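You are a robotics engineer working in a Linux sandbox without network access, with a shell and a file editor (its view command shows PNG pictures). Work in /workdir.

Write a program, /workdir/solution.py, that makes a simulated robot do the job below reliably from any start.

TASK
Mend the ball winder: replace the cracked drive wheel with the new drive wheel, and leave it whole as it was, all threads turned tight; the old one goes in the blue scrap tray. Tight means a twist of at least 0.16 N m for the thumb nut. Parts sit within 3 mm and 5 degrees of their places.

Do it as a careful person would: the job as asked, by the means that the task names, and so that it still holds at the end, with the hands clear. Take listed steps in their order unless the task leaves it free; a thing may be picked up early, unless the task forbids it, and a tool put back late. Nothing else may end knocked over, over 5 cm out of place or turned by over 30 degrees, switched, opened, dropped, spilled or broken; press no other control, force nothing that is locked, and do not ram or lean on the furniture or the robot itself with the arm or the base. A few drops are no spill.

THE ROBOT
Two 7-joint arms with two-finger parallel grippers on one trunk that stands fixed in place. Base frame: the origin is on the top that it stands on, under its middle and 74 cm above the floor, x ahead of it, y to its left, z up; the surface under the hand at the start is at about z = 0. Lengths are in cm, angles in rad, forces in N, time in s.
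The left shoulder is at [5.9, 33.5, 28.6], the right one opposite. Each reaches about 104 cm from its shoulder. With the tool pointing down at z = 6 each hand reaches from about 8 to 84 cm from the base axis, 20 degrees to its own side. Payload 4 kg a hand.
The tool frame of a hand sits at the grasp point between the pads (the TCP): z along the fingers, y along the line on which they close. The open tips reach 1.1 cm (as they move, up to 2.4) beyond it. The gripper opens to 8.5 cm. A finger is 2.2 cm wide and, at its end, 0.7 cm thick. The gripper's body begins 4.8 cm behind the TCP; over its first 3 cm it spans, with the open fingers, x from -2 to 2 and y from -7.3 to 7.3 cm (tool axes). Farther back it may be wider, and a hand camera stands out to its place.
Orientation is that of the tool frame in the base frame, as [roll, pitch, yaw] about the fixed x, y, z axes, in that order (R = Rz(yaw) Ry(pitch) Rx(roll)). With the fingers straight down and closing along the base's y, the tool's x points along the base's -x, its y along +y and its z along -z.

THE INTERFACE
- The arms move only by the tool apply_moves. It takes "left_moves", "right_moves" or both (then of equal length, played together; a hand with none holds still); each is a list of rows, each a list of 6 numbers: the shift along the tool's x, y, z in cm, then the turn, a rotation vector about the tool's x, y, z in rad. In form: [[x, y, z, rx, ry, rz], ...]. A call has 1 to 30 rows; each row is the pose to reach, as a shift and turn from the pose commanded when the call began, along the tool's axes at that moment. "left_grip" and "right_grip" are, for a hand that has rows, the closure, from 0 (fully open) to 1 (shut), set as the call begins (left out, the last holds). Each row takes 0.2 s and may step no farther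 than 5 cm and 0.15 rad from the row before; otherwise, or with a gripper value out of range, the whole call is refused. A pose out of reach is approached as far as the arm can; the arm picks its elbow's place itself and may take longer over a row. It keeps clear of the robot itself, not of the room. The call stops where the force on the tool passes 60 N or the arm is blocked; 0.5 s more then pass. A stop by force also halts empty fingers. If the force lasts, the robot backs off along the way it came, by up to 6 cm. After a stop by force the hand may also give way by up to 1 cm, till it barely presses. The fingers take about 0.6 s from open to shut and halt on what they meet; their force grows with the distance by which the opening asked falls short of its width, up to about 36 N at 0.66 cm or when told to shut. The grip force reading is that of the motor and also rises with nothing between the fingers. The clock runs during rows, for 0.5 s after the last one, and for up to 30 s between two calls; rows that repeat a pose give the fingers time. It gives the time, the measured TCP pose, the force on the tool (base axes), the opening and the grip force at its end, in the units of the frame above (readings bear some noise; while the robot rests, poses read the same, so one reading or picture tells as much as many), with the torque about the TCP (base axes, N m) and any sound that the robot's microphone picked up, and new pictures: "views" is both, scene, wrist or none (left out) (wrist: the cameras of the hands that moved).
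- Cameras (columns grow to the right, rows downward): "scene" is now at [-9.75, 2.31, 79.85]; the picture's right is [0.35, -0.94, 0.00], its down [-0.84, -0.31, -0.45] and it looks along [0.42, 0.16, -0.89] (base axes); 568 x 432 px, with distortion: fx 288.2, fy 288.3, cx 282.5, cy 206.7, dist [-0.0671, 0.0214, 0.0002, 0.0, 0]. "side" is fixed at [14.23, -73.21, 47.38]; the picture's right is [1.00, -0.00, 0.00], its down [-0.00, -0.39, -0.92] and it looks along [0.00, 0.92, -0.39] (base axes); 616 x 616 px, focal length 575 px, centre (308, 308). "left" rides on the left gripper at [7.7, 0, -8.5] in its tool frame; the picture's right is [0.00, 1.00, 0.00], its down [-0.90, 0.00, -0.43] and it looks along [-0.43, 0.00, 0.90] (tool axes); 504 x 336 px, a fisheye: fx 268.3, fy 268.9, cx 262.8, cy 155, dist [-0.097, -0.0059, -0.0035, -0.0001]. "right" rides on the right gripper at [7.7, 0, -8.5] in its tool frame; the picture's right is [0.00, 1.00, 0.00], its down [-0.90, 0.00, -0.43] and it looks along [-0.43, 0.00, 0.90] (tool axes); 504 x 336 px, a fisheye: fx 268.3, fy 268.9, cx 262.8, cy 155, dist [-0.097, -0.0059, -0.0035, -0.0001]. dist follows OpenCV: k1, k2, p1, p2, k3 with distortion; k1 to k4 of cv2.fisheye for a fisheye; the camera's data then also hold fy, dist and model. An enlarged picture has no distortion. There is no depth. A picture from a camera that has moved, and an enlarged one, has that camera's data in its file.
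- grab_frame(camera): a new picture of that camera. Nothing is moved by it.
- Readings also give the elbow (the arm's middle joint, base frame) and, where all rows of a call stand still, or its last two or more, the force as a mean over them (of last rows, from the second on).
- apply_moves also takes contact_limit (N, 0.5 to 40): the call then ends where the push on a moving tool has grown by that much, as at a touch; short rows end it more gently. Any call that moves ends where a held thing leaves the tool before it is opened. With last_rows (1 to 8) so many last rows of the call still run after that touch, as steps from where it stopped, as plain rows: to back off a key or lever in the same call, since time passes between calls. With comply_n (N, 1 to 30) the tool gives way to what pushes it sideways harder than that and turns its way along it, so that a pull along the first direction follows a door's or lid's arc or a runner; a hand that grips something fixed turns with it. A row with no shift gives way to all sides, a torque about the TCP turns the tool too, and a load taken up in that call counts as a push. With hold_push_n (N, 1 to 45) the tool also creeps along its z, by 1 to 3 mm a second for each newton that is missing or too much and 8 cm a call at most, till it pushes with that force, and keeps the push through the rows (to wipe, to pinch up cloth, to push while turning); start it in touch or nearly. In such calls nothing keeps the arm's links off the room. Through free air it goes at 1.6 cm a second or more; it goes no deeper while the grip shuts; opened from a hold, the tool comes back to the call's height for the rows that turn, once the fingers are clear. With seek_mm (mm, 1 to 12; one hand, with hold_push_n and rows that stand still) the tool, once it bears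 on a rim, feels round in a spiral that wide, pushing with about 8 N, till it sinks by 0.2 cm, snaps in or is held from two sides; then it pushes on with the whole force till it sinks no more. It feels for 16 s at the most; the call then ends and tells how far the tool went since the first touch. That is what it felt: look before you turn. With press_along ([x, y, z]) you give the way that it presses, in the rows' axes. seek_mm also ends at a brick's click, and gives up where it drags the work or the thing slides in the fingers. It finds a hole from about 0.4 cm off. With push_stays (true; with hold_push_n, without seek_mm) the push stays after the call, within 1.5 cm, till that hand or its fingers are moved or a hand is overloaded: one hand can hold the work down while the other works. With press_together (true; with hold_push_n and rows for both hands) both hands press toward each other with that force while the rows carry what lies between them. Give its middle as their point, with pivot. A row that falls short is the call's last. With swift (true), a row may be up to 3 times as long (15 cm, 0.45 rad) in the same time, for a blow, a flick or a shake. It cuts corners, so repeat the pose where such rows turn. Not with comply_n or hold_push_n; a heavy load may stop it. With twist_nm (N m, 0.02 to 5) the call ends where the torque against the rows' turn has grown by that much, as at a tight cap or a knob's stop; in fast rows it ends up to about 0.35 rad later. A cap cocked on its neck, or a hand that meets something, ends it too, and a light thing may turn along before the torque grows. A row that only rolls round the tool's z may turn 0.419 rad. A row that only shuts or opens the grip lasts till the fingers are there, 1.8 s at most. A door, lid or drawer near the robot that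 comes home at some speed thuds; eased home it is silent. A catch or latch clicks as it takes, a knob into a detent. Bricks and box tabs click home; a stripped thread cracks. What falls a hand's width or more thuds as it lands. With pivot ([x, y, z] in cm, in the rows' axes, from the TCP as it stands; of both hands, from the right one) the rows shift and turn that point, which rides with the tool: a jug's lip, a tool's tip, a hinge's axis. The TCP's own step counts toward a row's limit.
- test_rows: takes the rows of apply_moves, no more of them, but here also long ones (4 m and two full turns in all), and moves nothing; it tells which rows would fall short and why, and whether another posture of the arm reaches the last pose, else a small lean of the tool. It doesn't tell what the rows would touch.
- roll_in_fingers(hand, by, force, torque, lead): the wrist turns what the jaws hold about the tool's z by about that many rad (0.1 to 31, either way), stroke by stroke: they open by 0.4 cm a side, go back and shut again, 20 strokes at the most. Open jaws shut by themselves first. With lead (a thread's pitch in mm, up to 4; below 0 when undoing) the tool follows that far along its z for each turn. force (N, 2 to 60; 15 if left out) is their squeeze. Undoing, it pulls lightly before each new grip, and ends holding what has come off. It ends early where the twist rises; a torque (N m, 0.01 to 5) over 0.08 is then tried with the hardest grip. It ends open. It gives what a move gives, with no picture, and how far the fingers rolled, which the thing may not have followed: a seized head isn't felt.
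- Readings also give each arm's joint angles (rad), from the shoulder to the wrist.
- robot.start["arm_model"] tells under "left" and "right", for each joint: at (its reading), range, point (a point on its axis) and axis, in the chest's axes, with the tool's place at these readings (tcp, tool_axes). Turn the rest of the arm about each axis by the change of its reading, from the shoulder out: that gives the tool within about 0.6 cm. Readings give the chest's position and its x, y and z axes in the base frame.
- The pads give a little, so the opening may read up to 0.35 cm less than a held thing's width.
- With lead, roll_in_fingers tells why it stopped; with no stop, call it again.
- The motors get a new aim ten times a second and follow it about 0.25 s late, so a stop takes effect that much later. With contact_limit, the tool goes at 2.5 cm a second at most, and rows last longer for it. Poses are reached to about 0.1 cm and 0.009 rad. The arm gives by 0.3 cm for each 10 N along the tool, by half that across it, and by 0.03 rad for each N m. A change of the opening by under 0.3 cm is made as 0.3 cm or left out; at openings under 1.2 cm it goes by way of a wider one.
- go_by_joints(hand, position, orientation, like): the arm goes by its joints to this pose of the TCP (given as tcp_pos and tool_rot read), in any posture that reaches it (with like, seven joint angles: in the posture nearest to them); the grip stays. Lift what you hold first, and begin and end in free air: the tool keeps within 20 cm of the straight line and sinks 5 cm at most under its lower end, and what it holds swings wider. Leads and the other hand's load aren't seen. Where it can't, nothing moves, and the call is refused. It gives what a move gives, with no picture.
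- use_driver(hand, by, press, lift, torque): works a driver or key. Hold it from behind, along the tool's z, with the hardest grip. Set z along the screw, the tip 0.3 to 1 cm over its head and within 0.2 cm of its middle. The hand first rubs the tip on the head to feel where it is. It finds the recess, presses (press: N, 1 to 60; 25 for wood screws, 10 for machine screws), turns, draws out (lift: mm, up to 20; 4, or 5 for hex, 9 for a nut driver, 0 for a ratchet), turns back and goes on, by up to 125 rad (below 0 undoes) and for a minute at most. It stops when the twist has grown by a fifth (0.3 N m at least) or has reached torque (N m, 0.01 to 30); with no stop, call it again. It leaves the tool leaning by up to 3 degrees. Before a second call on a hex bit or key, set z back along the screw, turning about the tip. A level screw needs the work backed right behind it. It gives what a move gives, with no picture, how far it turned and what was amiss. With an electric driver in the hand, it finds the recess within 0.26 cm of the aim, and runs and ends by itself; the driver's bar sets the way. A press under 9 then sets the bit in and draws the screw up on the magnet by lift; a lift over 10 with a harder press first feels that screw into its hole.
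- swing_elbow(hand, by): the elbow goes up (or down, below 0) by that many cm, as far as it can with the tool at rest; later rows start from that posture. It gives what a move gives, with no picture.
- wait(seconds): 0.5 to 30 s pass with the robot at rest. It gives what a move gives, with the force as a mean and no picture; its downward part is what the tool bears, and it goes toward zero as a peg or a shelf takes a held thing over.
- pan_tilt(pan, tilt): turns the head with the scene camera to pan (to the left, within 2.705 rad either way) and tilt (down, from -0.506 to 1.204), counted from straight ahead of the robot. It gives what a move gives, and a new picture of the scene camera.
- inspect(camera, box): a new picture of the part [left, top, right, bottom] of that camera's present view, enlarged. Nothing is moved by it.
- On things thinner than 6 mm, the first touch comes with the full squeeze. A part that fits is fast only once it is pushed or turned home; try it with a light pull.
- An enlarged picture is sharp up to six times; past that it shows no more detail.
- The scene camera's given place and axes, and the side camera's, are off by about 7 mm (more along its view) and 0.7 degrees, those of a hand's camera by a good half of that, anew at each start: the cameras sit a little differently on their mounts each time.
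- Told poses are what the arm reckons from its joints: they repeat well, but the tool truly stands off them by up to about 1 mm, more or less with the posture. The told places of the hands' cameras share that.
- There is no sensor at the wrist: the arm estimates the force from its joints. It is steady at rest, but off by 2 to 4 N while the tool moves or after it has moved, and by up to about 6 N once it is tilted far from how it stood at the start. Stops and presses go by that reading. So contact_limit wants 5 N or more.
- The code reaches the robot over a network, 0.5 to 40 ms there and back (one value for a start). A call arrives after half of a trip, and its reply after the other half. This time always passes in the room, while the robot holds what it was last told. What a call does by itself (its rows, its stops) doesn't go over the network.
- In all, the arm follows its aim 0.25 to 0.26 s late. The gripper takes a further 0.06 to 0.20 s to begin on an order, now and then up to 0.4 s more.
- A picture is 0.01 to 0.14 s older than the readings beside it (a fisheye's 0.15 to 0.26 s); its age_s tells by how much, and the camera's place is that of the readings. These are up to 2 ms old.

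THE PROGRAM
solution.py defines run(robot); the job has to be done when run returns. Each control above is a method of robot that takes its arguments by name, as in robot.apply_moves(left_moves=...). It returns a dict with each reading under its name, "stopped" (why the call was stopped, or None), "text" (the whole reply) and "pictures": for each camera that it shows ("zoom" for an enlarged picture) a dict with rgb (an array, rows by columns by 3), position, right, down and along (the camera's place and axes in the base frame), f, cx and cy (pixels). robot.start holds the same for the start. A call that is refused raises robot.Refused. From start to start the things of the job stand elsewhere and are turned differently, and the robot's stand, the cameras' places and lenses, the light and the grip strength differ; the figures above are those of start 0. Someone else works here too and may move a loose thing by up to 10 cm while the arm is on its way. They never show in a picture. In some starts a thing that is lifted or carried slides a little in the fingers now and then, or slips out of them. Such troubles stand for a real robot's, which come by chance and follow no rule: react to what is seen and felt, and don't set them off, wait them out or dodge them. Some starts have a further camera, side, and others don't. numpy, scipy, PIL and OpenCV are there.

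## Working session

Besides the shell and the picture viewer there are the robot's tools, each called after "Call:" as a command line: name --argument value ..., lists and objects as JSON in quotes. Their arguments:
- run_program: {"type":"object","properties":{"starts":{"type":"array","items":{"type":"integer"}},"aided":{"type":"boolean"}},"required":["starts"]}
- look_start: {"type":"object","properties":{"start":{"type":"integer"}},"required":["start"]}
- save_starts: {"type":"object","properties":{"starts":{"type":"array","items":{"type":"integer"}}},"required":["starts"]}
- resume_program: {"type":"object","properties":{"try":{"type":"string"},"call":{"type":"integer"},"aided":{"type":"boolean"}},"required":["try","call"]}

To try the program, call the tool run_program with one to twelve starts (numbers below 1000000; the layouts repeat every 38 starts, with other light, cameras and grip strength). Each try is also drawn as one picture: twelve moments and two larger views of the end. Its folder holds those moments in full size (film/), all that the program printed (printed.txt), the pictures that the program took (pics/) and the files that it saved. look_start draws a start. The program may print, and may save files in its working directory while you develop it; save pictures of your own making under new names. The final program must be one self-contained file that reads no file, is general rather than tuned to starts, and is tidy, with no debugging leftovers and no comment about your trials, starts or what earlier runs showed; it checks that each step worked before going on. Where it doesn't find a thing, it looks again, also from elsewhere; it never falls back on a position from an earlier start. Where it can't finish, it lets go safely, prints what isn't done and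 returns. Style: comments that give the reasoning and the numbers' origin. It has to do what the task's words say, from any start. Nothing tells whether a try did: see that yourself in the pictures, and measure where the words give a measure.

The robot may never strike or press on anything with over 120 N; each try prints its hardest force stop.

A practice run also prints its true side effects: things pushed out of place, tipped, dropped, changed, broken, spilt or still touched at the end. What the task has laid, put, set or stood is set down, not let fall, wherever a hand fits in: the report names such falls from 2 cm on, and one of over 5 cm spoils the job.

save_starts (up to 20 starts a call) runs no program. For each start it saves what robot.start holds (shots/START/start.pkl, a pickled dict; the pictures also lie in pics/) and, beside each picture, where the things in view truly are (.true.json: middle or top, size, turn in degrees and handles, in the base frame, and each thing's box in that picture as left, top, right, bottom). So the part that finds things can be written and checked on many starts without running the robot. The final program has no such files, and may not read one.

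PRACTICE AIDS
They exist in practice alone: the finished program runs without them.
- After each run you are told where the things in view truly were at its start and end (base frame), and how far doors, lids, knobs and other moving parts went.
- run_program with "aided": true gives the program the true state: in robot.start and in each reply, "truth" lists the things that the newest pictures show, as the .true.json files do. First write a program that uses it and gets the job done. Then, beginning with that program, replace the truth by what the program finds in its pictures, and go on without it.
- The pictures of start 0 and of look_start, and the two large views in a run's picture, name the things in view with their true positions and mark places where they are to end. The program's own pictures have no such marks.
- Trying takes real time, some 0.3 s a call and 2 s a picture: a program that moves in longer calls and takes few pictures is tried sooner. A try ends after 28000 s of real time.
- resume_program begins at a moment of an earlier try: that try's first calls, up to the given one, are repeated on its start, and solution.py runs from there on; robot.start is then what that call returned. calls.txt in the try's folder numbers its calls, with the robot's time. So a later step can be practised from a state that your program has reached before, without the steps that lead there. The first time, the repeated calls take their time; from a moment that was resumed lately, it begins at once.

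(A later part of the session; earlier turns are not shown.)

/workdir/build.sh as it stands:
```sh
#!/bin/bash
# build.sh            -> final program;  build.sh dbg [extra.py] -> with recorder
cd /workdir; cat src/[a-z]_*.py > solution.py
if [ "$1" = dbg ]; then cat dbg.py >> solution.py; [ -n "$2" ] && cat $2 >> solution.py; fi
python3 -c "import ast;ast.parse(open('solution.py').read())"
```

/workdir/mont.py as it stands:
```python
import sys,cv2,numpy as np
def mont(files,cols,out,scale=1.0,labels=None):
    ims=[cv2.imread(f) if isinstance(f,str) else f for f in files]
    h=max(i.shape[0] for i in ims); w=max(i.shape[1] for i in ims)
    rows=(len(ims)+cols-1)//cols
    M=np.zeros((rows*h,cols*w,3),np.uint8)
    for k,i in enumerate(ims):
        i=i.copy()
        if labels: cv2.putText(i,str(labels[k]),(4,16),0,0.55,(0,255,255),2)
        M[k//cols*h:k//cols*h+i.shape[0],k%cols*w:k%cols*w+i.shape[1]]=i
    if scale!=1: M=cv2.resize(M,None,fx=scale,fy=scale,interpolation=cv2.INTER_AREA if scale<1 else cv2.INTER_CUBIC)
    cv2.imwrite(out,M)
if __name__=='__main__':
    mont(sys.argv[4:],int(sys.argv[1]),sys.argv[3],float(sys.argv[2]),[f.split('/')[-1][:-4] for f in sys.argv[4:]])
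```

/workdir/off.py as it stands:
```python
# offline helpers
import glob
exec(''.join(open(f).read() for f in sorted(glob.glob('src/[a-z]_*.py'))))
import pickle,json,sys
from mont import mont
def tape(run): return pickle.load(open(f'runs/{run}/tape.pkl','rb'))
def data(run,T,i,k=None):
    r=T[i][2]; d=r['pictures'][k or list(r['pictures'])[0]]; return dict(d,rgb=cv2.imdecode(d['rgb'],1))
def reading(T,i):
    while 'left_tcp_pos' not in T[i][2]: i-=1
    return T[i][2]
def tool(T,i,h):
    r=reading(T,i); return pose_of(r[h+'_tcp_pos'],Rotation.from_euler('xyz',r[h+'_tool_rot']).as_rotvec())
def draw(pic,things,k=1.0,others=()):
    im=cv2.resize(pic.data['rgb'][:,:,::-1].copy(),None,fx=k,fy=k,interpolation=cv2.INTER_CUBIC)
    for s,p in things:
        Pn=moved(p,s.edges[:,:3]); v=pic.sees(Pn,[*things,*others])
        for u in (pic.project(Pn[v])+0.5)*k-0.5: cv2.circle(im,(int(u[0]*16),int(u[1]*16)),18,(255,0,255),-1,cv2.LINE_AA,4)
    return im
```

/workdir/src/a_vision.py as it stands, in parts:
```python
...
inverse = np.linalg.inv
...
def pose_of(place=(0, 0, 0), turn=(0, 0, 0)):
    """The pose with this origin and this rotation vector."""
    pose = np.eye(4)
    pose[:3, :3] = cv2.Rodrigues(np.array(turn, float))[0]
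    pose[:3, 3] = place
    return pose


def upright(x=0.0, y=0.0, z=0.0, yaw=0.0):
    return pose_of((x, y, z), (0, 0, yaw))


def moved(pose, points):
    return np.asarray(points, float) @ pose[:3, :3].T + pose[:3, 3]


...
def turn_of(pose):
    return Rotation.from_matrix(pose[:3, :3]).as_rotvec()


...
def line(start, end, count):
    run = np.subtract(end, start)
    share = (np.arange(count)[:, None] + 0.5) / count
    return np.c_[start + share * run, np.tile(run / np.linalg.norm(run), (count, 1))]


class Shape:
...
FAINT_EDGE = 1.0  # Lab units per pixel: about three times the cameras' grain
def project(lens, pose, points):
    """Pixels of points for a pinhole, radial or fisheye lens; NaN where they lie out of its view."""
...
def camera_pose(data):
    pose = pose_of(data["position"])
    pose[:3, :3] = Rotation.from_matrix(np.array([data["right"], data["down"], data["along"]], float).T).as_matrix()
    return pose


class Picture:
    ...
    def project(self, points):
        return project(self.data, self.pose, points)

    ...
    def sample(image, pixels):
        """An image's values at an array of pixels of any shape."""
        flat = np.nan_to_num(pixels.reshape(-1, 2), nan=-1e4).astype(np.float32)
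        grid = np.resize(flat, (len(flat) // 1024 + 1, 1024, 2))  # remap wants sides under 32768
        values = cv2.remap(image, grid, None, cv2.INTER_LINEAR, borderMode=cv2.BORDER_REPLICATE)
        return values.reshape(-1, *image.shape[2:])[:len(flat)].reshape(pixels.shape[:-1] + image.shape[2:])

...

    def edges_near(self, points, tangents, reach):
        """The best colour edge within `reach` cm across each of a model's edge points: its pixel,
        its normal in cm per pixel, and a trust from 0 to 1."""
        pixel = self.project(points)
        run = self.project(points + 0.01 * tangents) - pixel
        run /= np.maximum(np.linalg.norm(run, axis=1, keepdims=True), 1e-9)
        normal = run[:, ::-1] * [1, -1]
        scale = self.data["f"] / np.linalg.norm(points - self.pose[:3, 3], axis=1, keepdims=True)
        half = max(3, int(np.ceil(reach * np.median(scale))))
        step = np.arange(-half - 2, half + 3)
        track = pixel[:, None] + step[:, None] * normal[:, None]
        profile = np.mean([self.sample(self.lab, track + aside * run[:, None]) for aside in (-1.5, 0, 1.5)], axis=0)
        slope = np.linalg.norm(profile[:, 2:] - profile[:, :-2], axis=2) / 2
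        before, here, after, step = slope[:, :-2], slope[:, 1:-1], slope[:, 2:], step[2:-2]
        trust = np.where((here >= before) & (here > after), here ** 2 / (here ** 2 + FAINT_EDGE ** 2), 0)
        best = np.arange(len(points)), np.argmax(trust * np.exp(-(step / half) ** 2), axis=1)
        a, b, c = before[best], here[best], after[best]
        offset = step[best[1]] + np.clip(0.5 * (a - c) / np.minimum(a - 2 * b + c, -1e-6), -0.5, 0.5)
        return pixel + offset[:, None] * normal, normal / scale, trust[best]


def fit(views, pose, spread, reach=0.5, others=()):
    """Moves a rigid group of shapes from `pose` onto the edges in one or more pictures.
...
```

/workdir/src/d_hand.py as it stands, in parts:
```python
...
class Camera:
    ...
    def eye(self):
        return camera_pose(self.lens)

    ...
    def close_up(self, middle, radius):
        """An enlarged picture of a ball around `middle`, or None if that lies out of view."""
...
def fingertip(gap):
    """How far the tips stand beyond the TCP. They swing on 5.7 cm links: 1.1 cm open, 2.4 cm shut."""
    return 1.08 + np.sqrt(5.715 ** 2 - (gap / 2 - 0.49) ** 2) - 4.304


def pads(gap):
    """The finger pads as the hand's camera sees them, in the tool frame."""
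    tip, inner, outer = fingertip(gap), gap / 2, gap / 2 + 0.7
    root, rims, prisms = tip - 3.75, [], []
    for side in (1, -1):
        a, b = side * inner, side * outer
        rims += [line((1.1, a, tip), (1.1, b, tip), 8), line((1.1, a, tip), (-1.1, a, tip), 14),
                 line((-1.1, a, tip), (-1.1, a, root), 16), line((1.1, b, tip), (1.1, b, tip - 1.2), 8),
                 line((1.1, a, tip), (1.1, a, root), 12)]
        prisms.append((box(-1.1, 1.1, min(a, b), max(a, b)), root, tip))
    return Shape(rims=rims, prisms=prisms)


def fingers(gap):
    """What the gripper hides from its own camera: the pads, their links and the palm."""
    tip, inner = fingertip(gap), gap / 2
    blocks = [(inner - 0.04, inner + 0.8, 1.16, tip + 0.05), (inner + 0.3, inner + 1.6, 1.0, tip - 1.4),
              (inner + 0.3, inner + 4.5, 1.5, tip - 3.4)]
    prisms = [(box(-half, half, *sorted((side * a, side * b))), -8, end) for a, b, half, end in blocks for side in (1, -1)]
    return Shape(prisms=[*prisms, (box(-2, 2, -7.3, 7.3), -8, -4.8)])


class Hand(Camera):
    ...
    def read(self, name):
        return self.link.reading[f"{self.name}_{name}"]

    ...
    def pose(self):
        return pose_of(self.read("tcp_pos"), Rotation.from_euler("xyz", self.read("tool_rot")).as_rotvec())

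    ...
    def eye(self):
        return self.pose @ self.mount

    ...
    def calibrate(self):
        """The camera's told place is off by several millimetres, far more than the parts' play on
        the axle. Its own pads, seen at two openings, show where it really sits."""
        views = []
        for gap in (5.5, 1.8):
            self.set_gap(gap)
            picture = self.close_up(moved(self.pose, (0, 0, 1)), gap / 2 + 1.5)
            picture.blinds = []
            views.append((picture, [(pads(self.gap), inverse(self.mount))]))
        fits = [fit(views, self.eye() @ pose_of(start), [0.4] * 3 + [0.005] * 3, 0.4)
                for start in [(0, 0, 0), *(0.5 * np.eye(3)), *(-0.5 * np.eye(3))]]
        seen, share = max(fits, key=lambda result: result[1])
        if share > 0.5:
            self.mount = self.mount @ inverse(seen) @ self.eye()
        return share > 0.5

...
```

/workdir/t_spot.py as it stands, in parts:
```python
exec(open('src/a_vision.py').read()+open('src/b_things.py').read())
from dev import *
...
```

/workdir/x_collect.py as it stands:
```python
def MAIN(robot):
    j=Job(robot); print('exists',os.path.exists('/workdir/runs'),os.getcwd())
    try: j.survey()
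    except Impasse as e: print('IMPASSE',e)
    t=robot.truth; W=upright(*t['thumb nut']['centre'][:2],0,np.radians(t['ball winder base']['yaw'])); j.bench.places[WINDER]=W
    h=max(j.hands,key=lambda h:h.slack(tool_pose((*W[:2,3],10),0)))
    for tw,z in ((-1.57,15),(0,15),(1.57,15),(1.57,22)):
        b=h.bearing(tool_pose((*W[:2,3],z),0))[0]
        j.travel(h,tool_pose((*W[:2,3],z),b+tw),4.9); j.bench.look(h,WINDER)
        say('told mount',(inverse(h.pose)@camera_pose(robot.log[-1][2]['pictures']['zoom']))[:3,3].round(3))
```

View /workdir/v/m.png

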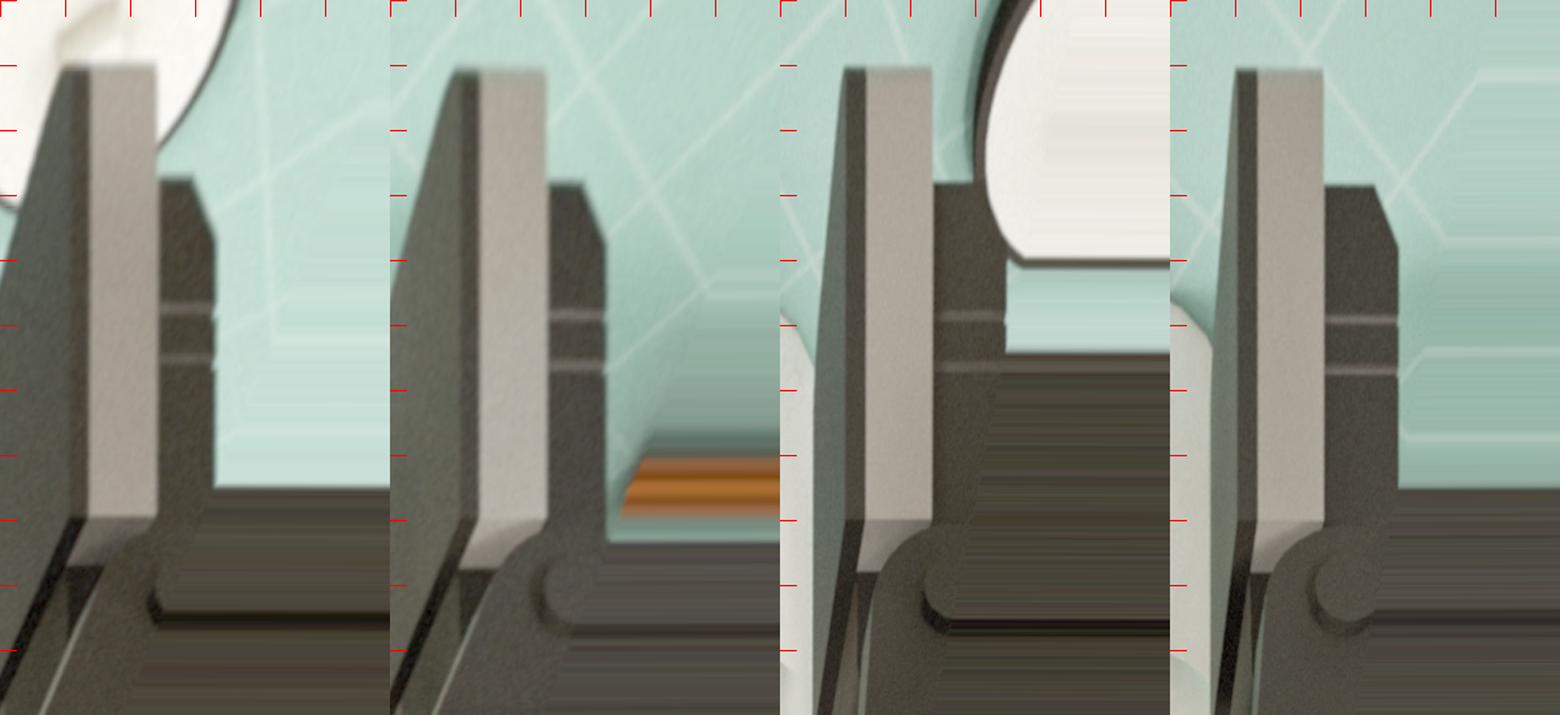

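```bash
cd /workdir; python3 - <<'EOF'
s=open('src/d_hand.py').read()
a=s.index("def pads(gap):"); b=s.index("def fingers(gap):")
s=s[:a]+'''def pads(gap):
    """The edges of the finger pads that the hand's camera sees, in the tool frame: each pad is
    2.2 cm wide and 3.48 long, 0.16 of black rubber on 0.51 of grey metal."""
    tip, rims = fingertip(gap), []
    root = tip - 3.48
    for side in (1, -1):
        face, seam, back = side * (gap / 2 + np.array([0, 0.16, 0.67]))
        rims += [line((1.1, face, tip), (1.1, back, tip), 16), line((1.1, seam, root), (1.1, back, root), 12),
                 line((1.1, face, tip), (-1.1, face, tip), 10), line((-1.1, face, tip), (-1.1, face, tip - 2.5), 8),
                 line((1.1, back, tip), (1.1, back, root), 12), line((1.1, seam, tip), (1.1, seam, root), 8)]
    return Shape(rims=rims)


'''+s[b:]
s=s.replace("picture = self.close_up(moved(self.pose, (0, 0, 1)), gap / 2 + 1.5)","picture = self.close_up(moved(self.pose, (0.5, 0, 0.3)), gap / 2 + 1.9)")
open('src/d_hand.py','w').write(s)
EOF
./build.sh dbg x_collect.py
```

```text
(no output)
```

Call:
run_program --starts '[0,5,10,12,16,7]' --aided true

```text
start 0: the program ran to its end; ended at 37 s after 41 calls; force stops 0; side effects: none; picture: runs/013_start0/film.png
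truly, at the start (base frame, cm): ball winder base middle [21.0, 12.3, 6.9], turned -40.0 degrees; drive wheel middle [14.3, -16.3, 1.4], turned 150.0 degrees; crank middle [27.4, 6.8, 6.6], turned -40.0 degrees; collar middle [25.4, 8.5, 6.1], turned -40.0 degrees; thumb nut middle [25.4, 8.5, 7.2], turned -40.0 degrees; cracked drive wheel middle [25.4, 8.5, 4.2], turned -40.0 degrees; blue scrap tray top [20.2, 35.0, 0.4], turned -90.0 degrees; wound wool ball middle [55.5, 60.0, 3.2], turned 10.0 degrees; wound wool ball middle [46.5, 43.0, 3.2], turned -40.0 degrees; wound wool ball middle [28.5, 58.0, 3.2], turned -90.0 degrees; leaflet middle [52.1, 5.0, 13.3], turned -84.0 degrees
truly, at the end (base frame, cm): ball winder base middle [21.0, 12.3, 6.9], turned -40.0 degrees; drive wheel middle [14.3, -16.3, 1.4], turned 150.0 degrees; crank middle [27.4, 6.8, 6.6], turned -40.0 degrees; collar middle [25.4, 8.5, 6.1], turned -40.0 degrees; thumb nut middle [25.4, 8.5, 7.2], turned -40.0 degrees; cracked drive wheel middle [25.4, 8.5, 4.2], turned -40.0 degrees; blue scrap tray top [20.2, 35.0, 0.4], turned -90.0 degrees; leaflet middle [52.1, 5.0, 13.3], turned -84.0 degrees; scrap tray middle [20.2, 35.0, 1.0], turned -90.0 degrees; wound wool ball middle [28.5, 58.0, 3.2], turned -90.0 degrees; wound wool ball middle [46.5, 43.0, 3.2], turned -40.0 degrees; wound wool ball middle [55.5, 60.0, 3.2], turned 10.0 degrees
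exists True /workdir/runs/013_start0
[7] calibrate left True [ 7.132  0.093 -7.52 ] [-0.3474 -0.3454  1.5431]
[15] calibrate right True [ 7.418 -0.028 -8.086] [-0.3446 -0.3394  1.5462]
[20] match ball winder (24.25 7.94 0.00 | -41.0 tilt 0.0) share 0.65 moved 0.62 true (25.44 8.57 6.9 | -40 0)
[22] match scrap tray (19.90 35.07 0.00 | -0.2 tilt 0.0) share 0.47 moved 1.14 true (20.20 35.00 0.4 | -90 )
[23] match scrap tray (20.17 31.03 0.00 | -1.1 tilt 0.0) share 0.60 moved 1.23 true (20.20 35.00 0.4 | -90 )
[25] match new wheel (12.78 -16.73 0.00 | 0.3 tilt 0.0) share 1.00 moved 0.36 true (14.30 -16.30 1.4 | 150 0)
[29] match ball winder (25.53 8.61 0.00 | -40.8 tilt 0.0) share 0.75 moved 0.17 true (25.44 8.57 6.9 | -40 0)
[29] told mount [ 7.625  0.062 -8.468]
[33] match ball winder (25.40 8.82 0.00 | -40.3 tilt 0.0) share 0.61 moved 0.24 true (25.44 8.57 6.9 | -40 0)
[33] told mount [ 7.658 -0.044 -8.487]
[37] match ball winder (25.19 8.66 0.00 | -40.4 tilt 0.0) share 0.69 moved 0.27 true (25.44 8.57 6.9 | -40 0)
[37] told mount [ 7.734 -0.061 -8.5  ]
[41] match ball winder (25.14 8.65 0.00 | -40.4 tilt 0.0) share 0.72 moved 0.05 true (25.44 8.57 6.9 | -40 0)
[41] told mount [ 7.746 -0.043 -8.48 ]
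calls 41 sim 36.7 real 43 {'test_rows': (6, 1), 'apply_moves': (11, 18), 'wait': (6, 4), 'inspect': (12, 8), 'grab_frame': (6, 4)}

start 5: the program ran to its end; ended at 38 s after 40 calls; force stops 0; side effects: none; picture: runs/013_start5/film.png
truly, at the start (base frame, cm): ball winder base middle [12.5, 4.7, 6.9], turned 83.0 degrees; drive wheel middle [22.7, 33.5, 1.4], turned -6.0 degrees; crank middle [13.5, 13.0, 6.6], turned 83.0 degrees; collar middle [13.2, 10.4, 6.1], turned 83.0 degrees; thumb nut middle [13.2, 10.4, 7.2], turned 83.0 degrees; cracked drive wheel middle [13.2, 10.4, 4.2], turned 83.0 degrees; blue scrap tray top [4.8, -20.0, 0.4], turned 90.0 degrees
truly, at the end (base frame, cm): ball winder base middle [12.5, 4.7, 6.9], turned 83.0 degrees; drive wheel middle [22.7, 33.5, 1.4], turned -6.0 degrees; crank middle [13.5, 13.0, 6.6], turned 83.0 degrees; collar middle [13.2, 10.4, 6.1], turned 83.0 degrees; thumb nut middle [13.2, 10.4, 7.2], turned 83.0 degrees; cracked drive wheel middle [13.2, 10.4, 4.2], turned 83.0 degrees; blue scrap tray top [4.8, -20.0, 0.4], turned 90.0 degrees; scrap tray middle [4.8, -20.0, 1.0], turned 90.0 degrees; leaflet middle [-23.7, 8.5, 13.3], turned 95.0 degrees; wound wool ball middle [-3.5, 63.0, 3.2], turned -120.0 degrees
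exists True /workdir/runs/013_start5
[7] calibrate left True [ 7.746 -0.124 -8.054] [-0.3444 -0.3441  1.547 ]
[15] calibrate right True [ 7.618  0.162 -8.752] [-0.3404 -0.339   1.5435]
[20] match ball winder (12.99 10.49 0.00 | 83.8 tilt 0.0) share 0.75 moved 0.73 true (13.21 10.46 6.9 | 83 0)
[22] match scrap tray (4.87 -20.07 0.00 | 90.2 tilt 0.0) share 0.81 moved 0.45 true (4.80 -20.00 0.4 | 90 )
[24] match new wheel (22.33 33.57 0.00 | 5.6 tilt 0.0) share 0.64 moved 0.46 true (22.70 33.50 1.4 | -6 0)
[28] match ball winder (13.29 10.35 0.00 | 83.3 tilt 0.0) share 0.68 moved 0.10 true (13.21 10.46 6.9 | 83 0)
[28] told mount [ 7.66   0.084 -8.47 ]
[32] match ball winder (13.19 10.50 0.00 | 83.4 tilt 0.0) share 0.69 moved 0.18 true (13.21 10.46 6.9 | 83 0)
[32] told mount [ 7.641 -0.033 -8.472]
[36] match ball winder (13.08 10.41 0.00 | 83.4 tilt 0.0) share 0.66 moved 0.14 true (13.21 10.46 6.9 | 83 0)
[36] told mount [ 7.711 -0.083 -8.48 ]
[40] match ball winder (13.06 10.41 0.00 | 83.3 tilt 0.0) share 0.68 moved 0.02 true (13.21 10.46 6.9 | 83 0)
[40] told mount [ 7.704 -0.061 -8.48 ]
calls 40 sim 37.5 real 42 {'test_rows': (6, 1), 'apply_moves': (11, 19), 'wait': (6, 4), 'inspect': (11, 8), 'grab_frame': (6, 3)}

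start 10: the program ran to its end; ended at 30 s after 27 calls; force stops 0; side effects: none; picture: runs/013_start10/film.png
truly, at the start (base frame, cm): ball winder base middle [26.2, -17.1, 6.9], turned -43.0 degrees; drive wheel middle [18.9, -40.6, 1.4], turned 50.0 degrees; crank middle [32.4, -22.8, 6.6], turned -43.0 degrees; collar middle [30.4, -21.0, 6.1], turned -43.0 degrees; thumb nut middle [30.4, -21.0, 7.2], turned -43.0 degrees; cracked drive wheel middle [30.4, -21.0, 4.2], turned -43.0 degrees; blue scrap tray top [20.2, 15.0, 0.4], turned -90.0 degrees; leaflet middle [51.0, -15.1, 13.3], turned -94.0 degrees; wound wool ball middle [46.5, -53.0, 3.2], turned 110.0 degrees; wound wool ball middle [28.5, -68.0, 3.2], turned 60.0 degrees; wound wool ball middle [55.5, -70.0, 3.2], turned 160.0 degrees; wound wool ball middle [46.5, 23.0, 3.2], turned -40.0 degrees
truly, at the end (base frame, cm): ball winder base middle [26.2, -17.1, 6.9], turned -43.0 degrees; drive wheel middle [18.9, -40.6, 1.4], turned 50.0 degrees; crank middle [32.4, -22.8, 6.6], turned -43.0 degrees; collar middle [30.4, -21.0, 6.1], turned -43.0 degrees; thumb nut middle [30.4, -21.0, 7.2], turned -43.0 degrees; cracked drive wheel middle [30.4, -21.0, 4.2], turned -43.0 degrees; blue scrap tray top [20.2, 15.0, 0.4], turned -90.0 degrees; leaflet middle [51.0, -15.1, 13.3], turned -94.0 degrees; wound wool ball middle [28.5, -68.0, 3.2], turned 60.0 degrees; wound wool ball middle [46.5, -53.0, 3.2], turned 110.0 degrees; scrap tray middle [20.2, 15.0, 1.0], turned -90.0 degrees
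exists True /workdir/runs/013_start10
[7] calibrate right False [ 7.64  -0.118 -8.46 ] [-0.3468 -0.3479  1.5424]
[11] calibrate right False [ 7.64  -0.118 -8.46 ] [-0.3468 -0.3479  1.5424]
IMPASSE the right camera doesn't show its fingers
[15] match ball winder (30.41 -21.08 0.00 | -42.8 tilt 0.0) share 0.44 moved 0.08 true (30.44 -21.06 6.9 | -43 0)
[15] told mount [ 7.588 -0.057 -8.51 ]
[19] match ball winder (30.49 -20.96 0.00 | -42.1 tilt 0.0) share 0.33 moved 0.10 true (30.44 -21.06 6.9 | -43 0)
[19] told mount [ 7.744 -0.08  -8.534]
[23] match ball winder (30.41 -20.97 0.00 | -42.4 tilt 0.0) share 0.35 moved 0.03 true (30.44 -21.06 6.9 | -43 0)
[23] told mount [ 7.812  0.053 -8.524]
[27] match ball winder (30.37 -21.02 0.00 | -43.4 tilt 0.0) share 0.47 moved 0.03 true (30.44 -21.06 6.9 | -43 0)
[27] told mount [ 7.772  0.039 -8.521]
calls 27 sim 30.4 real 27 {'test_rows': (5, 1), 'apply_moves': (9, 16), 'wait': (5, 4), 'inspect': (8, 4)}

start 12: the program ran to its end; ended at 37 s after 47 calls; force stops 0; side effects: none; picture: runs/013_start12/film.png
truly, at the start (base frame, cm): ball winder base middle [32.4, -23.8, 6.9], turned -57.0 degrees; drive wheel middle [23.8, -51.4, 1.4], turned 121.0 degrees; crank middle [37.0, -30.8, 6.6], turned -57.0 degrees; collar middle [35.6, -28.6, 6.1], turned -57.0 degrees; thumb nut middle [35.6, -28.6, 7.2], turned -57.0 degrees; cracked drive wheel middle [35.6, -28.6, 4.2], turned -57.0 degrees; blue scrap tray top [25.2, 15.0, 0.4], turned -90.0 degrees; wound wool ball middle [51.5, -53.0, 3.2], turned 110.0 degrees; wound wool ball middle [33.5, -68.0, 3.2], turned 60.0 degrees; leaflet middle [60.6, -19.4, 13.3], turned -90.0 degrees; wound wool ball middle [60.5, -70.0, 3.2], turned 160.0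 degrees; wound wool ball middle [51.5, 23.0, 3.2], turned -40.0 degrees
truly, at the end (base frame, cm): ball winder base middle [32.4, -23.8, 6.9], turned -57.0 degrees; drive wheel middle [23.8, -51.4, 1.4], turned 121.0 degrees; crank middle [37.0, -30.8, 6.6], turned -57.0 degrees; collar middle [35.6, -28.6, 6.1], turned -57.0 degrees; thumb nut middle [35.6, -28.6, 7.2], turned -57.0 degrees; cracked drive wheel middle [35.6, -28.6, 4.2], turned -57.0 degrees; blue scrap tray top [25.2, 15.0, 0.4], turned -90.0 degrees; leaflet middle [60.6, -19.4, 13.3], turned -90.0 degrees; wound wool ball middle [51.5, -53.0, 3.2], turned 110.0 degrees; wound wool ball middle [33.5, 38.0, 3.2], turned -90.0 degrees; wound wool ball middle [51.5, 23.0, 3.2], turned -40.0 degrees; wound wool ball middle [60.5, 40.0, 3.2], turned 10.0 degrees; scrap tray middle [25.2, 15.0, 1.0], turned -90.0 degrees; wound wool ball middle [33.5, -68.0, 3.2], turned 60.0 degrees
exists True /workdir/runs/013_start12
[7] calibrate right True [ 7.61  -0.215 -8.611] [-0.3463 -0.3433  1.5482]
[15] calibrate left True [ 8.327  0.043 -8.343] [-0.3437 -0.3438  1.546 ]
[20] match ball winder (36.35 -28.06 0.00 | -56.4 tilt 0.0) share 0.71 moved 1.23 true (35.56 -28.66 6.9 | -57 0)
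[22] match scrap tray (25.68 15.35 0.00 | 90.5 tilt 0.0) share 0.71 moved 0.84 true (25.20 15.00 0.4 | -90 )
[24] match new wheel (52.88 24.11 0.00 | -0.4 tilt 0.0) share 0.31 moved 0.16 true (23.80 -51.40 1.4 | 121 0)
[25] match new wheel (27.48 -51.68 0.00 | 0.0 tilt 0.0) share 0.13 moved 1.99 true (23.80 -51.40 1.4 | 121 0)
[27] match new wheel (34.41 38.35 0.00 | -1.3 tilt 0.0) share 0.43 moved 0.17 true (23.80 -51.40 1.4 | 121 0)
[28] match new wheel (51.51 22.50 0.00 | -0.0 tilt 0.0) share 0.38 moved 0.01 true (23.80 -51.40 1.4 | 121 0)
[29] match new wheel (53.00 -3.55 0.00 | 0.6 tilt 0.0) share 0.06 moved 2.00 true (23.80 -51.40 1.4 | 121 0)
[31] match new wheel (24.00 -51.66 0.00 | 5.6 tilt 0.0) share 0.99 moved 0.16 true (23.80 -51.40 1.4 | 121 0)
[31] hub_turned (24.00 -51.68 -0.00 | 30.8 tilt 0.0)
[35] match ball winder (35.57 -28.81 0.00 | -56.7 tilt 0.0) share 0.61 moved 0.21 true (35.56 -28.66 6.9 | -57 0)
[35] told mount [ 7.755  0.07  -8.441]
[39] match ball winder (35.67 -28.61 0.00 | -56.8 tilt 0.0) share 0.67 moved 0.22 true (35.56 -28.66 6.9 | -57 0)
[39] told mount [ 7.634  0.038 -8.47 ]
[43] match ball winder (35.45 -28.51 0.00 | -56.7 tilt 0.0) share 0.64 moved 0.24 true (35.56 -28.66 6.9 | -57 0)
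[43] told mount [ 7.637 -0.06  -8.465]
[47] match ball winder (35.40 -28.47 0.00 | -56.8 tilt 0.0) share 0.66 moved 0.07 true (35.56 -28.66 6.9 | -57 0)
[47] told mount [ 7.636 -0.047 -8.465]
calls 47 sim 37.4 real 49 {'test_rows': (6, 2), 'apply_moves': (11, 17), 'wait': (6, 4), 'inspect': (16, 12), 'grab_frame': (8, 5)}

start 16: the program ran to its end; ended at 40 s after 42 calls; force stops 0; side effects: none; picture: runs/013_start16/film.png
truly, at the start (base frame, cm): ball winder base middle [29.9, 27.2, 6.9], turned -74.0 degrees; drive wheel middle [8.2, 11.7, 1.4], turned -11.0 degrees; crank middle [32.1, 19.1, 6.6], turned -74.0 degrees; collar middle [31.4, 21.7, 6.1], turned -74.0 degrees; thumb nut middle [31.4, 21.7, 7.2], turned -74.0 degrees; cracked drive wheel middle [31.4, 21.7, 4.2], turned -74.0 degrees; blue scrap tray top [25.2, 50.0, 0.4], turned -90.0 degrees; wound wool ball middle [51.5, 58.0, 3.2], turned -40.0 degrees; wound wool ball middle [33.5, 73.0, 3.2], turned -90.0 degrees; wound wool ball middle [60.5, 75.0, 3.2], turned 10.0 degrees; leaflet middle [56.6, 20.0, 13.3], turned -101.0 degrees; scrap tray middle [25.2, 50.0, 1.0], turned -90.0 degrees; wound wool ball middle [51.5, -18.0, 3.2], turned 110.0 degrees; wound wool ball middle [33.5, -33.0, 3.2], turned 60.0 degrees
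truly, at the end (base frame, cm): ball winder base middle [29.9, 27.2, 6.9], turned -74.0 degrees; drive wheel middle [8.2, 11.7, 1.4], turned -11.0 degrees; crank middle [32.1, 19.1, 6.6], turned -74.0 degrees; collar middle [31.4, 21.7, 6.1], turned -74.0 degrees; thumb nut middle [31.4, 21.7, 7.2], turned -74.0 degrees; cracked drive wheel middle [31.4, 21.7, 4.2], turned -74.0 degrees; blue scrap tray top [25.2, 50.0, 0.4], turned -90.0 degrees; leaflet middle [56.6, 20.0, 13.3], turned -101.0 degrees; scrap tray middle [25.2, 50.0, 1.0], turned -90.0 degrees; wound wool ball middle [33.5, 73.0, 3.2], turned -90.0 degrees; wound wool ball middle [51.5, 58.0, 3.2], turned -40.0 degrees
exists True /workdir/runs/013_start16
[7] calibrate left True [ 7.239  0.069 -8.373] [-0.345  -0.342   1.5454]
[15] calibrate right True [ 8.214  0.029 -8.38 ] [-0.3413 -0.3441  1.541 ]
[20] match ball winder (31.81 20.45 0.00 | -70.8 tilt 0.0) share 0.35 moved 0.88 true (31.50 21.62 6.9 | -74 0)
[22] match ball winder (31.36 22.32 0.00 | -75.0 tilt 0.0) share 0.64 moved 0.93 true (31.50 21.62 6.9 | -74 0)
[24] match scrap tray (27.27 49.88 0.00 | -179.9 tilt 0.0) share 0.52 moved 0.29 true (25.20 50.00 0.4 | -90 )
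[26] match new wheel (7.87 10.12 0.00 | -2.5 tilt 0.0) share 0.97 moved 0.18 true (8.20 11.70 1.4 | -11 0)
[30] match ball winder (31.55 21.56 0.00 | -74.2 tilt 0.0) share 0.60 moved 0.20 true (31.50 21.62 6.9 | -74 0)
[30] told mount [ 7.641 -0.076 -8.465]
[34] match ball winder (31.52 21.77 0.00 | -74.5 tilt 0.0) share 0.69 moved 0.22 true (31.50 21.62 6.9 | -74 0)
[34] told mount [ 7.741 -0.089 -8.46 ]
[38] match ball winder (31.29 21.72 0.00 | -74.4 tilt 0.0) share 0.66 moved 0.23 true (31.50 21.62 6.9 | -74 0)
[38] told mount [ 7.742  0.063 -8.454]
[42] match ball winder (31.26 21.75 0.00 | -74.4 tilt 0.0) share 0.68 moved 0.04 true (31.50 21.62 6.9 | -74 0)
[42] told mount [ 7.743  0.054 -8.465]
calls 42 sim 39.6 real 45 {'test_rows': (6, 2), 'apply_moves': (11, 17), 'wait': (6, 4), 'inspect': (12, 10), 'grab_frame': (7, 4)}

start 7: the program ran to its end; ended at 39 s after 40 calls; force stops 0; side effects: none; picture: runs/013_start7/film.png
truly, at the start (base frame, cm): ball winder base middle [25.8, -20.6, 6.9], turned -80.0 degrees; drive wheel middle [0.6, -20.8, 1.4], turned -148.0 degrees; crank middle [27.3, -28.8, 6.6], turned -80.0 degrees; collar middle [26.8, -26.2, 6.1], turned -80.0 degrees; thumb nut middle [26.8, -26.2, 7.2], turned -80.0 degrees; cracked drive wheel middle [26.8, -26.2, 4.2], turned -80.0 degrees; blue scrap tray top [20.2, 5.0, 0.4], turned -90.0 degrees; wound wool ball middle [46.5, -63.0, 3.2], turned 110.0 degrees; leaflet middle [54.4, -22.3, 13.3], turned -95.0 degrees; wound wool ball middle [55.5, -80.0, 3.2], turned 160.0 degrees; wound wool ball middle [46.5, 13.0, 3.2], turned -40.0 degrees; wound wool ball middle [28.5, -78.0, 3.2], turned 60.0 degrees; wound wool ball middle [55.5, 30.0, 3.2],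 turned 10.0 degrees
truly, at the end (base frame, cm): ball winder base middle [25.8, -20.6, 6.9], turned -80.0 degrees; drive wheel middle [0.6, -20.8, 1.4], turned -148.0 degrees; crank middle [27.3, -28.8, 6.6], turned -80.0 degrees; collar middle [26.8, -26.2, 6.1], turned -80.0 degrees; thumb nut middle [26.8, -26.2, 7.2], turned -80.0 degrees; cracked drive wheel middle [26.8, -26.2, 4.2], turned -80.0 degrees; blue scrap tray top [20.2, 5.0, 0.4], turned -90.0 degrees; leaflet middle [54.4, -22.3, 13.3], turned -95.0 degrees; scrap tray middle [20.2, 5.0, 1.0], turned -90.0 degrees; wound wool ball middle [28.5, -78.0, 3.2], turned 60.0 degrees; wound wool ball middle [46.5, -63.0, 3.2], turned 110.0 degrees
exists True /workdir/runs/013_start7
[7] calibrate right True [ 7.807  0.332 -9.029] [-0.3435 -0.3414  1.5438]
[15] calibrate left True [ 6.867 -0.009 -7.39 ] [-0.3526 -0.3494  1.546 ]
[20] match ball winder (27.35 -26.54 0.00 | -79.8 tilt 0.0) share 0.72 moved 0.16 true (26.81 -26.31 6.9 | -80 0)
[22] match scrap tray (21.34 4.96 0.00 | 0.1 tilt 0.0) share 0.92 moved 0.34 true (20.20 5.00 0.4 | -90 )
[24] match new wheel (0.97 -21.05 0.00 | 1.2 tilt 0.0) share 0.90 moved 0.06 true (0.60 -20.80 1.4 | -148 0)
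[28] match ball winder (26.59 -26.36 0.00 | -79.7 tilt 0.0) share 0.71 moved 0.26 true (26.81 -26.31 6.9 | -80 0)
[28] told mount [ 7.731 -0.084 -8.526]
[32] match ball winder (26.86 -26.44 0.00 | -80.0 tilt 0.0) share 0.70 moved 0.29 true (26.81 -26.31 6.9 | -80 0)
[32] told mount [ 7.797  0.06  -8.524]
[36] match ball winder (26.96 -26.14 0.00 | -79.7 tilt 0.0) share 0.72 moved 0.32 true (26.81 -26.31 6.9 | -80 0)
[36] told mount [ 7.608  0.106 -8.54 ]
[40] match ball winder (26.96 -26.11 0.00 | -79.8 tilt 0.0) share 0.79 moved 0.03 true (26.81 -26.31 6.9 | -80 0)
[40] told mount [ 7.632  0.092 -8.521]
calls 40 sim 38.9 real 43 {'test_rows': (6, 1), 'apply_moves': (11, 18), 'wait': (6, 5), 'inspect': (11, 8), 'grab_frame': (6, 3)}
```

```bash
cd /workdir; cat > cal.py <<'EOF'
exec(open('/workdir/off.py').read())
def calviews(run):
    T=tape(run); out=[]
    idx=[i for i,t in enumerate(T) if t[0]=='inspect' and T[i-1][0]=='apply_moves']
    for a,b in zip(idx[::2],idx[1::2]):
        h=T[a][1]['camera']; m=inverse(tool(T,0,h))@camera_pose(T[0][2]['pictures'][h])
        out.append((h,m,[(data(run,T,i),reading(T,i)[h+'_finger_gap']) for i in (a,b)]))
    return out
if __name__=='__main__':
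  ims=[];lab=[]
  for s in (0,10,7,12):
    for h,m,V in calviews(f'013_start{s}'):
        views=[(Picture(d,m),[(pads(g),inverse(m))]) for d,g in V]
        fits=[fit(views,m@pose_of(st),[.4]*3+[.005]*3,0.4) for st in [(0,0,0),*(0.5*np.eye(3)),*(-0.5*np.eye(3))]]
        seen,share=max(fits,key=lambda r:r[1]); M=m@inverse(seen)@m
        print(s,h,[round(f[1],2) for f in fits],(inverse(m)@M)[:3,3].round(2),[g for d,g in V])
        if (s,h) in ((0,'left'),(10,'right'),(7,'left'),(12,'left')) and len(ims)<8 and (s,h) not in lab:
          for d,g in V: ims.append(draw(Picture(d,M),[(pads(g),np.eye(4))])); lab.append((s,h))
  mont(ims,4,'v/m.png',0.9,lab)
EOF
python3 cal.py
```

```text
0 left [0.29, 0.27, 0.34, 0.28, 0.36, 0.4, 0.52] [0.17 0.08 1.14] [5.52, 1.85]
0 right [0.94, 0.36, 0.35, 0.95, 0.4, 0.43, 0.94] [0.01 0.15 0.48] [5.52, 1.85]
10 right [0.28, 0.24, 0.42, 0.27, 0.28, 0.25, 0.38] [ 0.05 -0.56 -0.71] [5.51, 1.85]
10 right [0.3, 0.24, 0.42, 0.27, 0.31, 0.28, 0.36] [ 0.05 -0.56 -0.7 ] [5.51, 1.85]
7 right [0.48, 0.27, 0.3, 0.42, 0.94, 0.42, 0.46] [ 0.35  0.22 -0.52] [5.52, 1.85]
7 left [0.46, 0.38, 0.3, 0.36, 0.37, 0.49, 0.76] [0.12 0.29 1.38] [5.52, 1.85]
12 right [0.91, 0.42, 0.33, 0.91, 0.36, 0.91, 0.91] [-0.16  0.19 -0.08] [5.52, 1.85]
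12 left [0.38, 0.22, 0.93, 0.43, 0.29, 0.22, 0.37] [ 0.09 -0.68 -0.13] [5.52, 1.85]
```

View /workdir/v/m.png

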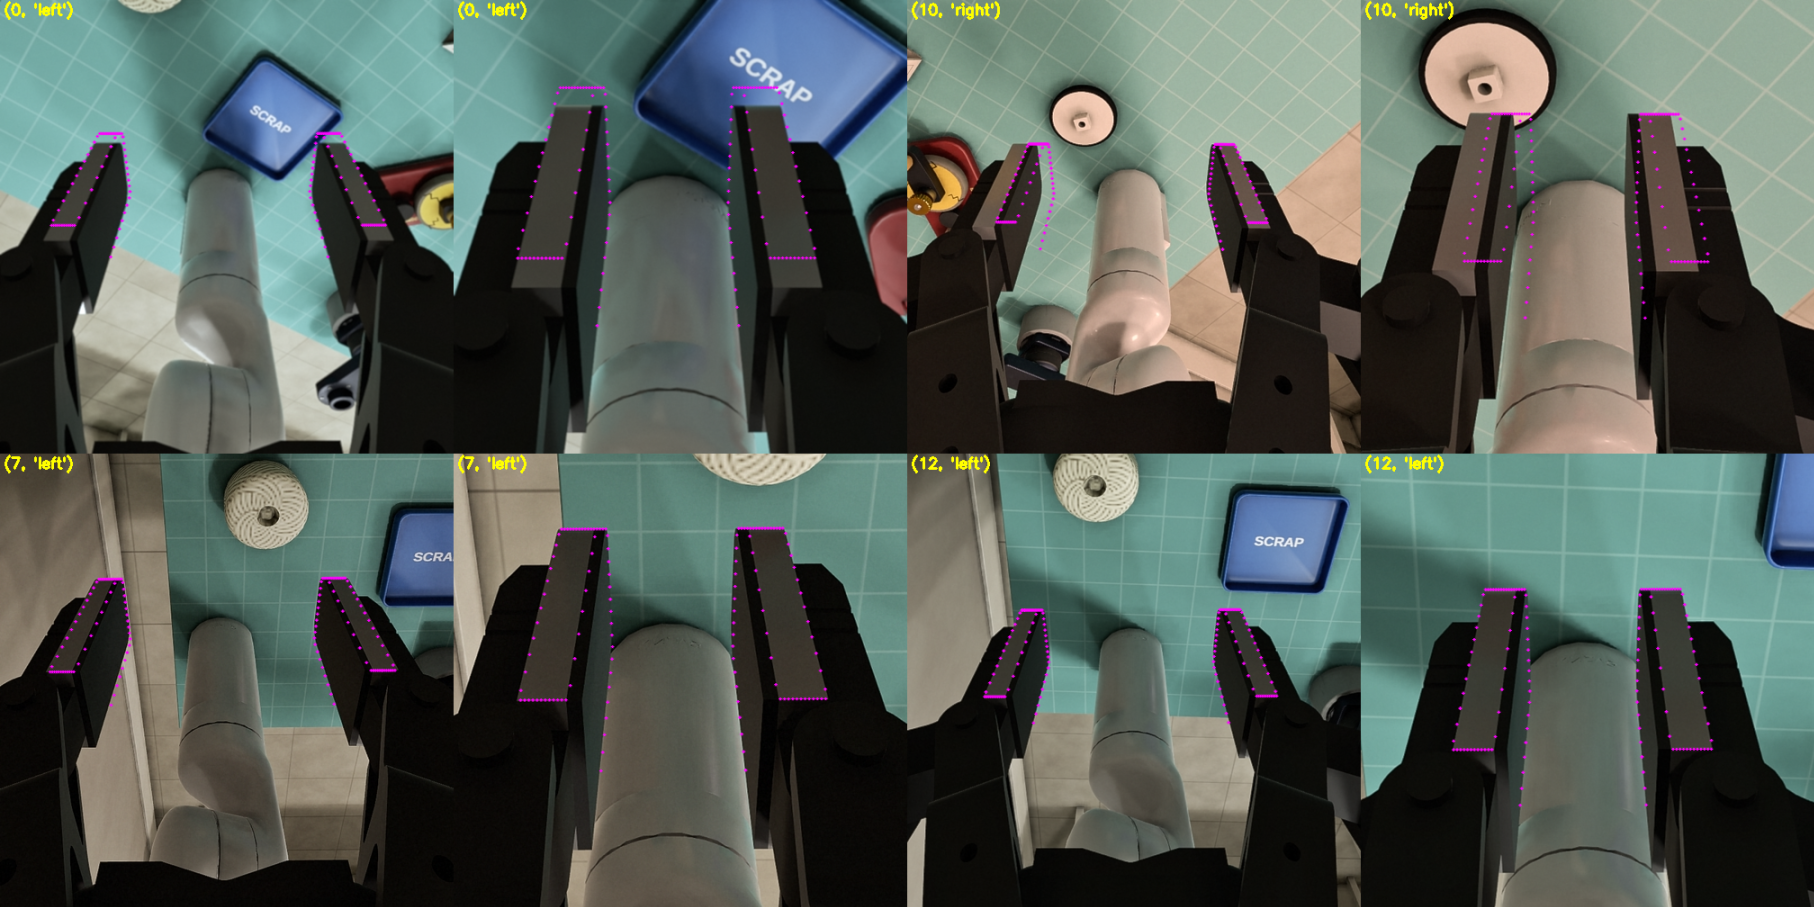

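```bash
cd /workdir; python3 - <<'EOF'
s=open('src/a_vision.py').read()
a=s.index("    def edges_near(self"); b=s.index("        half = max(3, int(np.ceil(reach")
s=s[:a]+'''    def along(self, points, tangents):
        """Where a model's edge points fall in the picture, and the edge's direction there."""
        pixel = self.project(points)
        run = self.project(points + 0.01 * tangents) - pixel
        return pixel, run / np.maximum(np.linalg.norm(run, axis=1, keepdims=True), 1e-9)

    def edge_score(self, shape, pose, shifts):
        """For each shift of a shape, how much of it lies on edges of the right direction."""
        points = moved(pose, shape.edges[:, :3])
        normal = self.along(points, shape.edges[:, 3:] @ pose[:3, :3].T)[1] * [-1, 1]
        slopes = np.dstack(np.gradient(cv2.GaussianBlur(self.lab[..., 0], (0, 0), 1.5)))  # down, then right
        slope = np.abs((self.sample(slopes, self.project(points + shifts[:, None])) * normal).sum(axis=2))
        return np.nan_to_num(slope / (slope + FAINT_EDGE)).mean(axis=1)

    def edges_near(self, points, tangents, reach):
        """The best colour edge within `reach` cm across each of a model's edge points: its pixel,
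        its normal in cm per pixel, and a trust from 0 to 1."""
        pixel, run = self.along(points, tangents)
        normal = run[:, ::-1] * [1, -1]
        scale = self.data["f"] / np.linalg.norm(points - self.pose[:3, 3], axis=1, keepdims=True)
'''+s[b:]
open('src/a_vision.py','w').write(s)
EOF
cat > bun.py <<'EOF'
__name__='x'; exec(open('/workdir/cal.py').read())
from scipy.optimize import least_squares
import time
def padcal(m,V):
    views=[(Picture(d,m),[(pads(g),inverse(m))]) for d,g in V]
    sh=np.mgrid[-1.3:1.31:.1,-1.3:1.31:.1,-2.4:2.41:.3].reshape(3,-1).T
    sc=sum(p.edge_score(g[0][0],np.eye(4),sh@m[:3,:3].T) for p,g in views)
    seen,share=fit(views,m@pose_of(sh[sc.argmax()]),[.3]*3+[.006]*3,0.15)
    return m@inverse(seen)@m,share
S=[]
for s in (0,5,10,12,16,7):
    run=f'013_start{s}'; T=tape(run); C={}
    for h,m,V in calviews(run):
        t=time.time(); M,share=padcal(m,V); C[h]=(m,M,V); print(s,h,round(share,2),(inverse(m)@M)[:3,3].round(2),turn_of(inverse(m)@M).round(4),round(time.time()-t,1))
    idx=[i for i,t in enumerate(T) if t[0]=='inspect' and T[i-1][0]=='wait']; h=T[idx[0]][1]['camera']
    tr={t['name']:t for r in T for t in r[2].get('truth',[])}
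    S.append(dict(s=s,m=C[h][0],M=C[h][1],V=C[h][2],W=upright(*tr['thumb nut']['centre'][:2],0,np.radians(tr['ball winder base']['yaw'])),views=[(data(run,T,i),tool(T,i,h),reading(T,i)[h+'_finger_gap']) for i in idx]))
pickle.dump(S,open('bun.pkl','wb'))
EOF
python3 bun.py
```

```text
0 left 0.92 [ 0.17 -0.05  1.47] [ 0.0078  0.0024 -0.0001] 0.5
0 right 0.94 [0.   0.18 0.5 ] [0.0088 0.0036 0.0025] 0.3
5 left 0.93 [-0.04 -0.28  0.37] [ 0.0048 -0.0006  0.0055] 0.4
5 right 0.94 [ 0.24  0.24 -0.22] [ 0.0125  0.0011 -0.001 ] 0.3
10 right 0.91 [ 0.3  -0.31  0.15] [ 0.008  -0.0001 -0.0014] 0.5
10 right 0.9 [ 0.3  -0.31  0.15] [ 0.008  -0.0001 -0.0014] 0.6Traceback (most recent call last):
  File "/workdir/bun.py", line 17, in <module>
    S.append(dict(s=s,m=C[h][0],M=C[h][1],V=C[h][2],W=upright(*tr['thumb nut']['centre'][:2],0,np.radians(tr['ball winder base']['yaw'])),views=[(data(run,T,i),tool(T,i,h),reading(T,i)[h+'_finger_gap']) for i in idx]))
                        ~^^^
KeyError: 'left'
```

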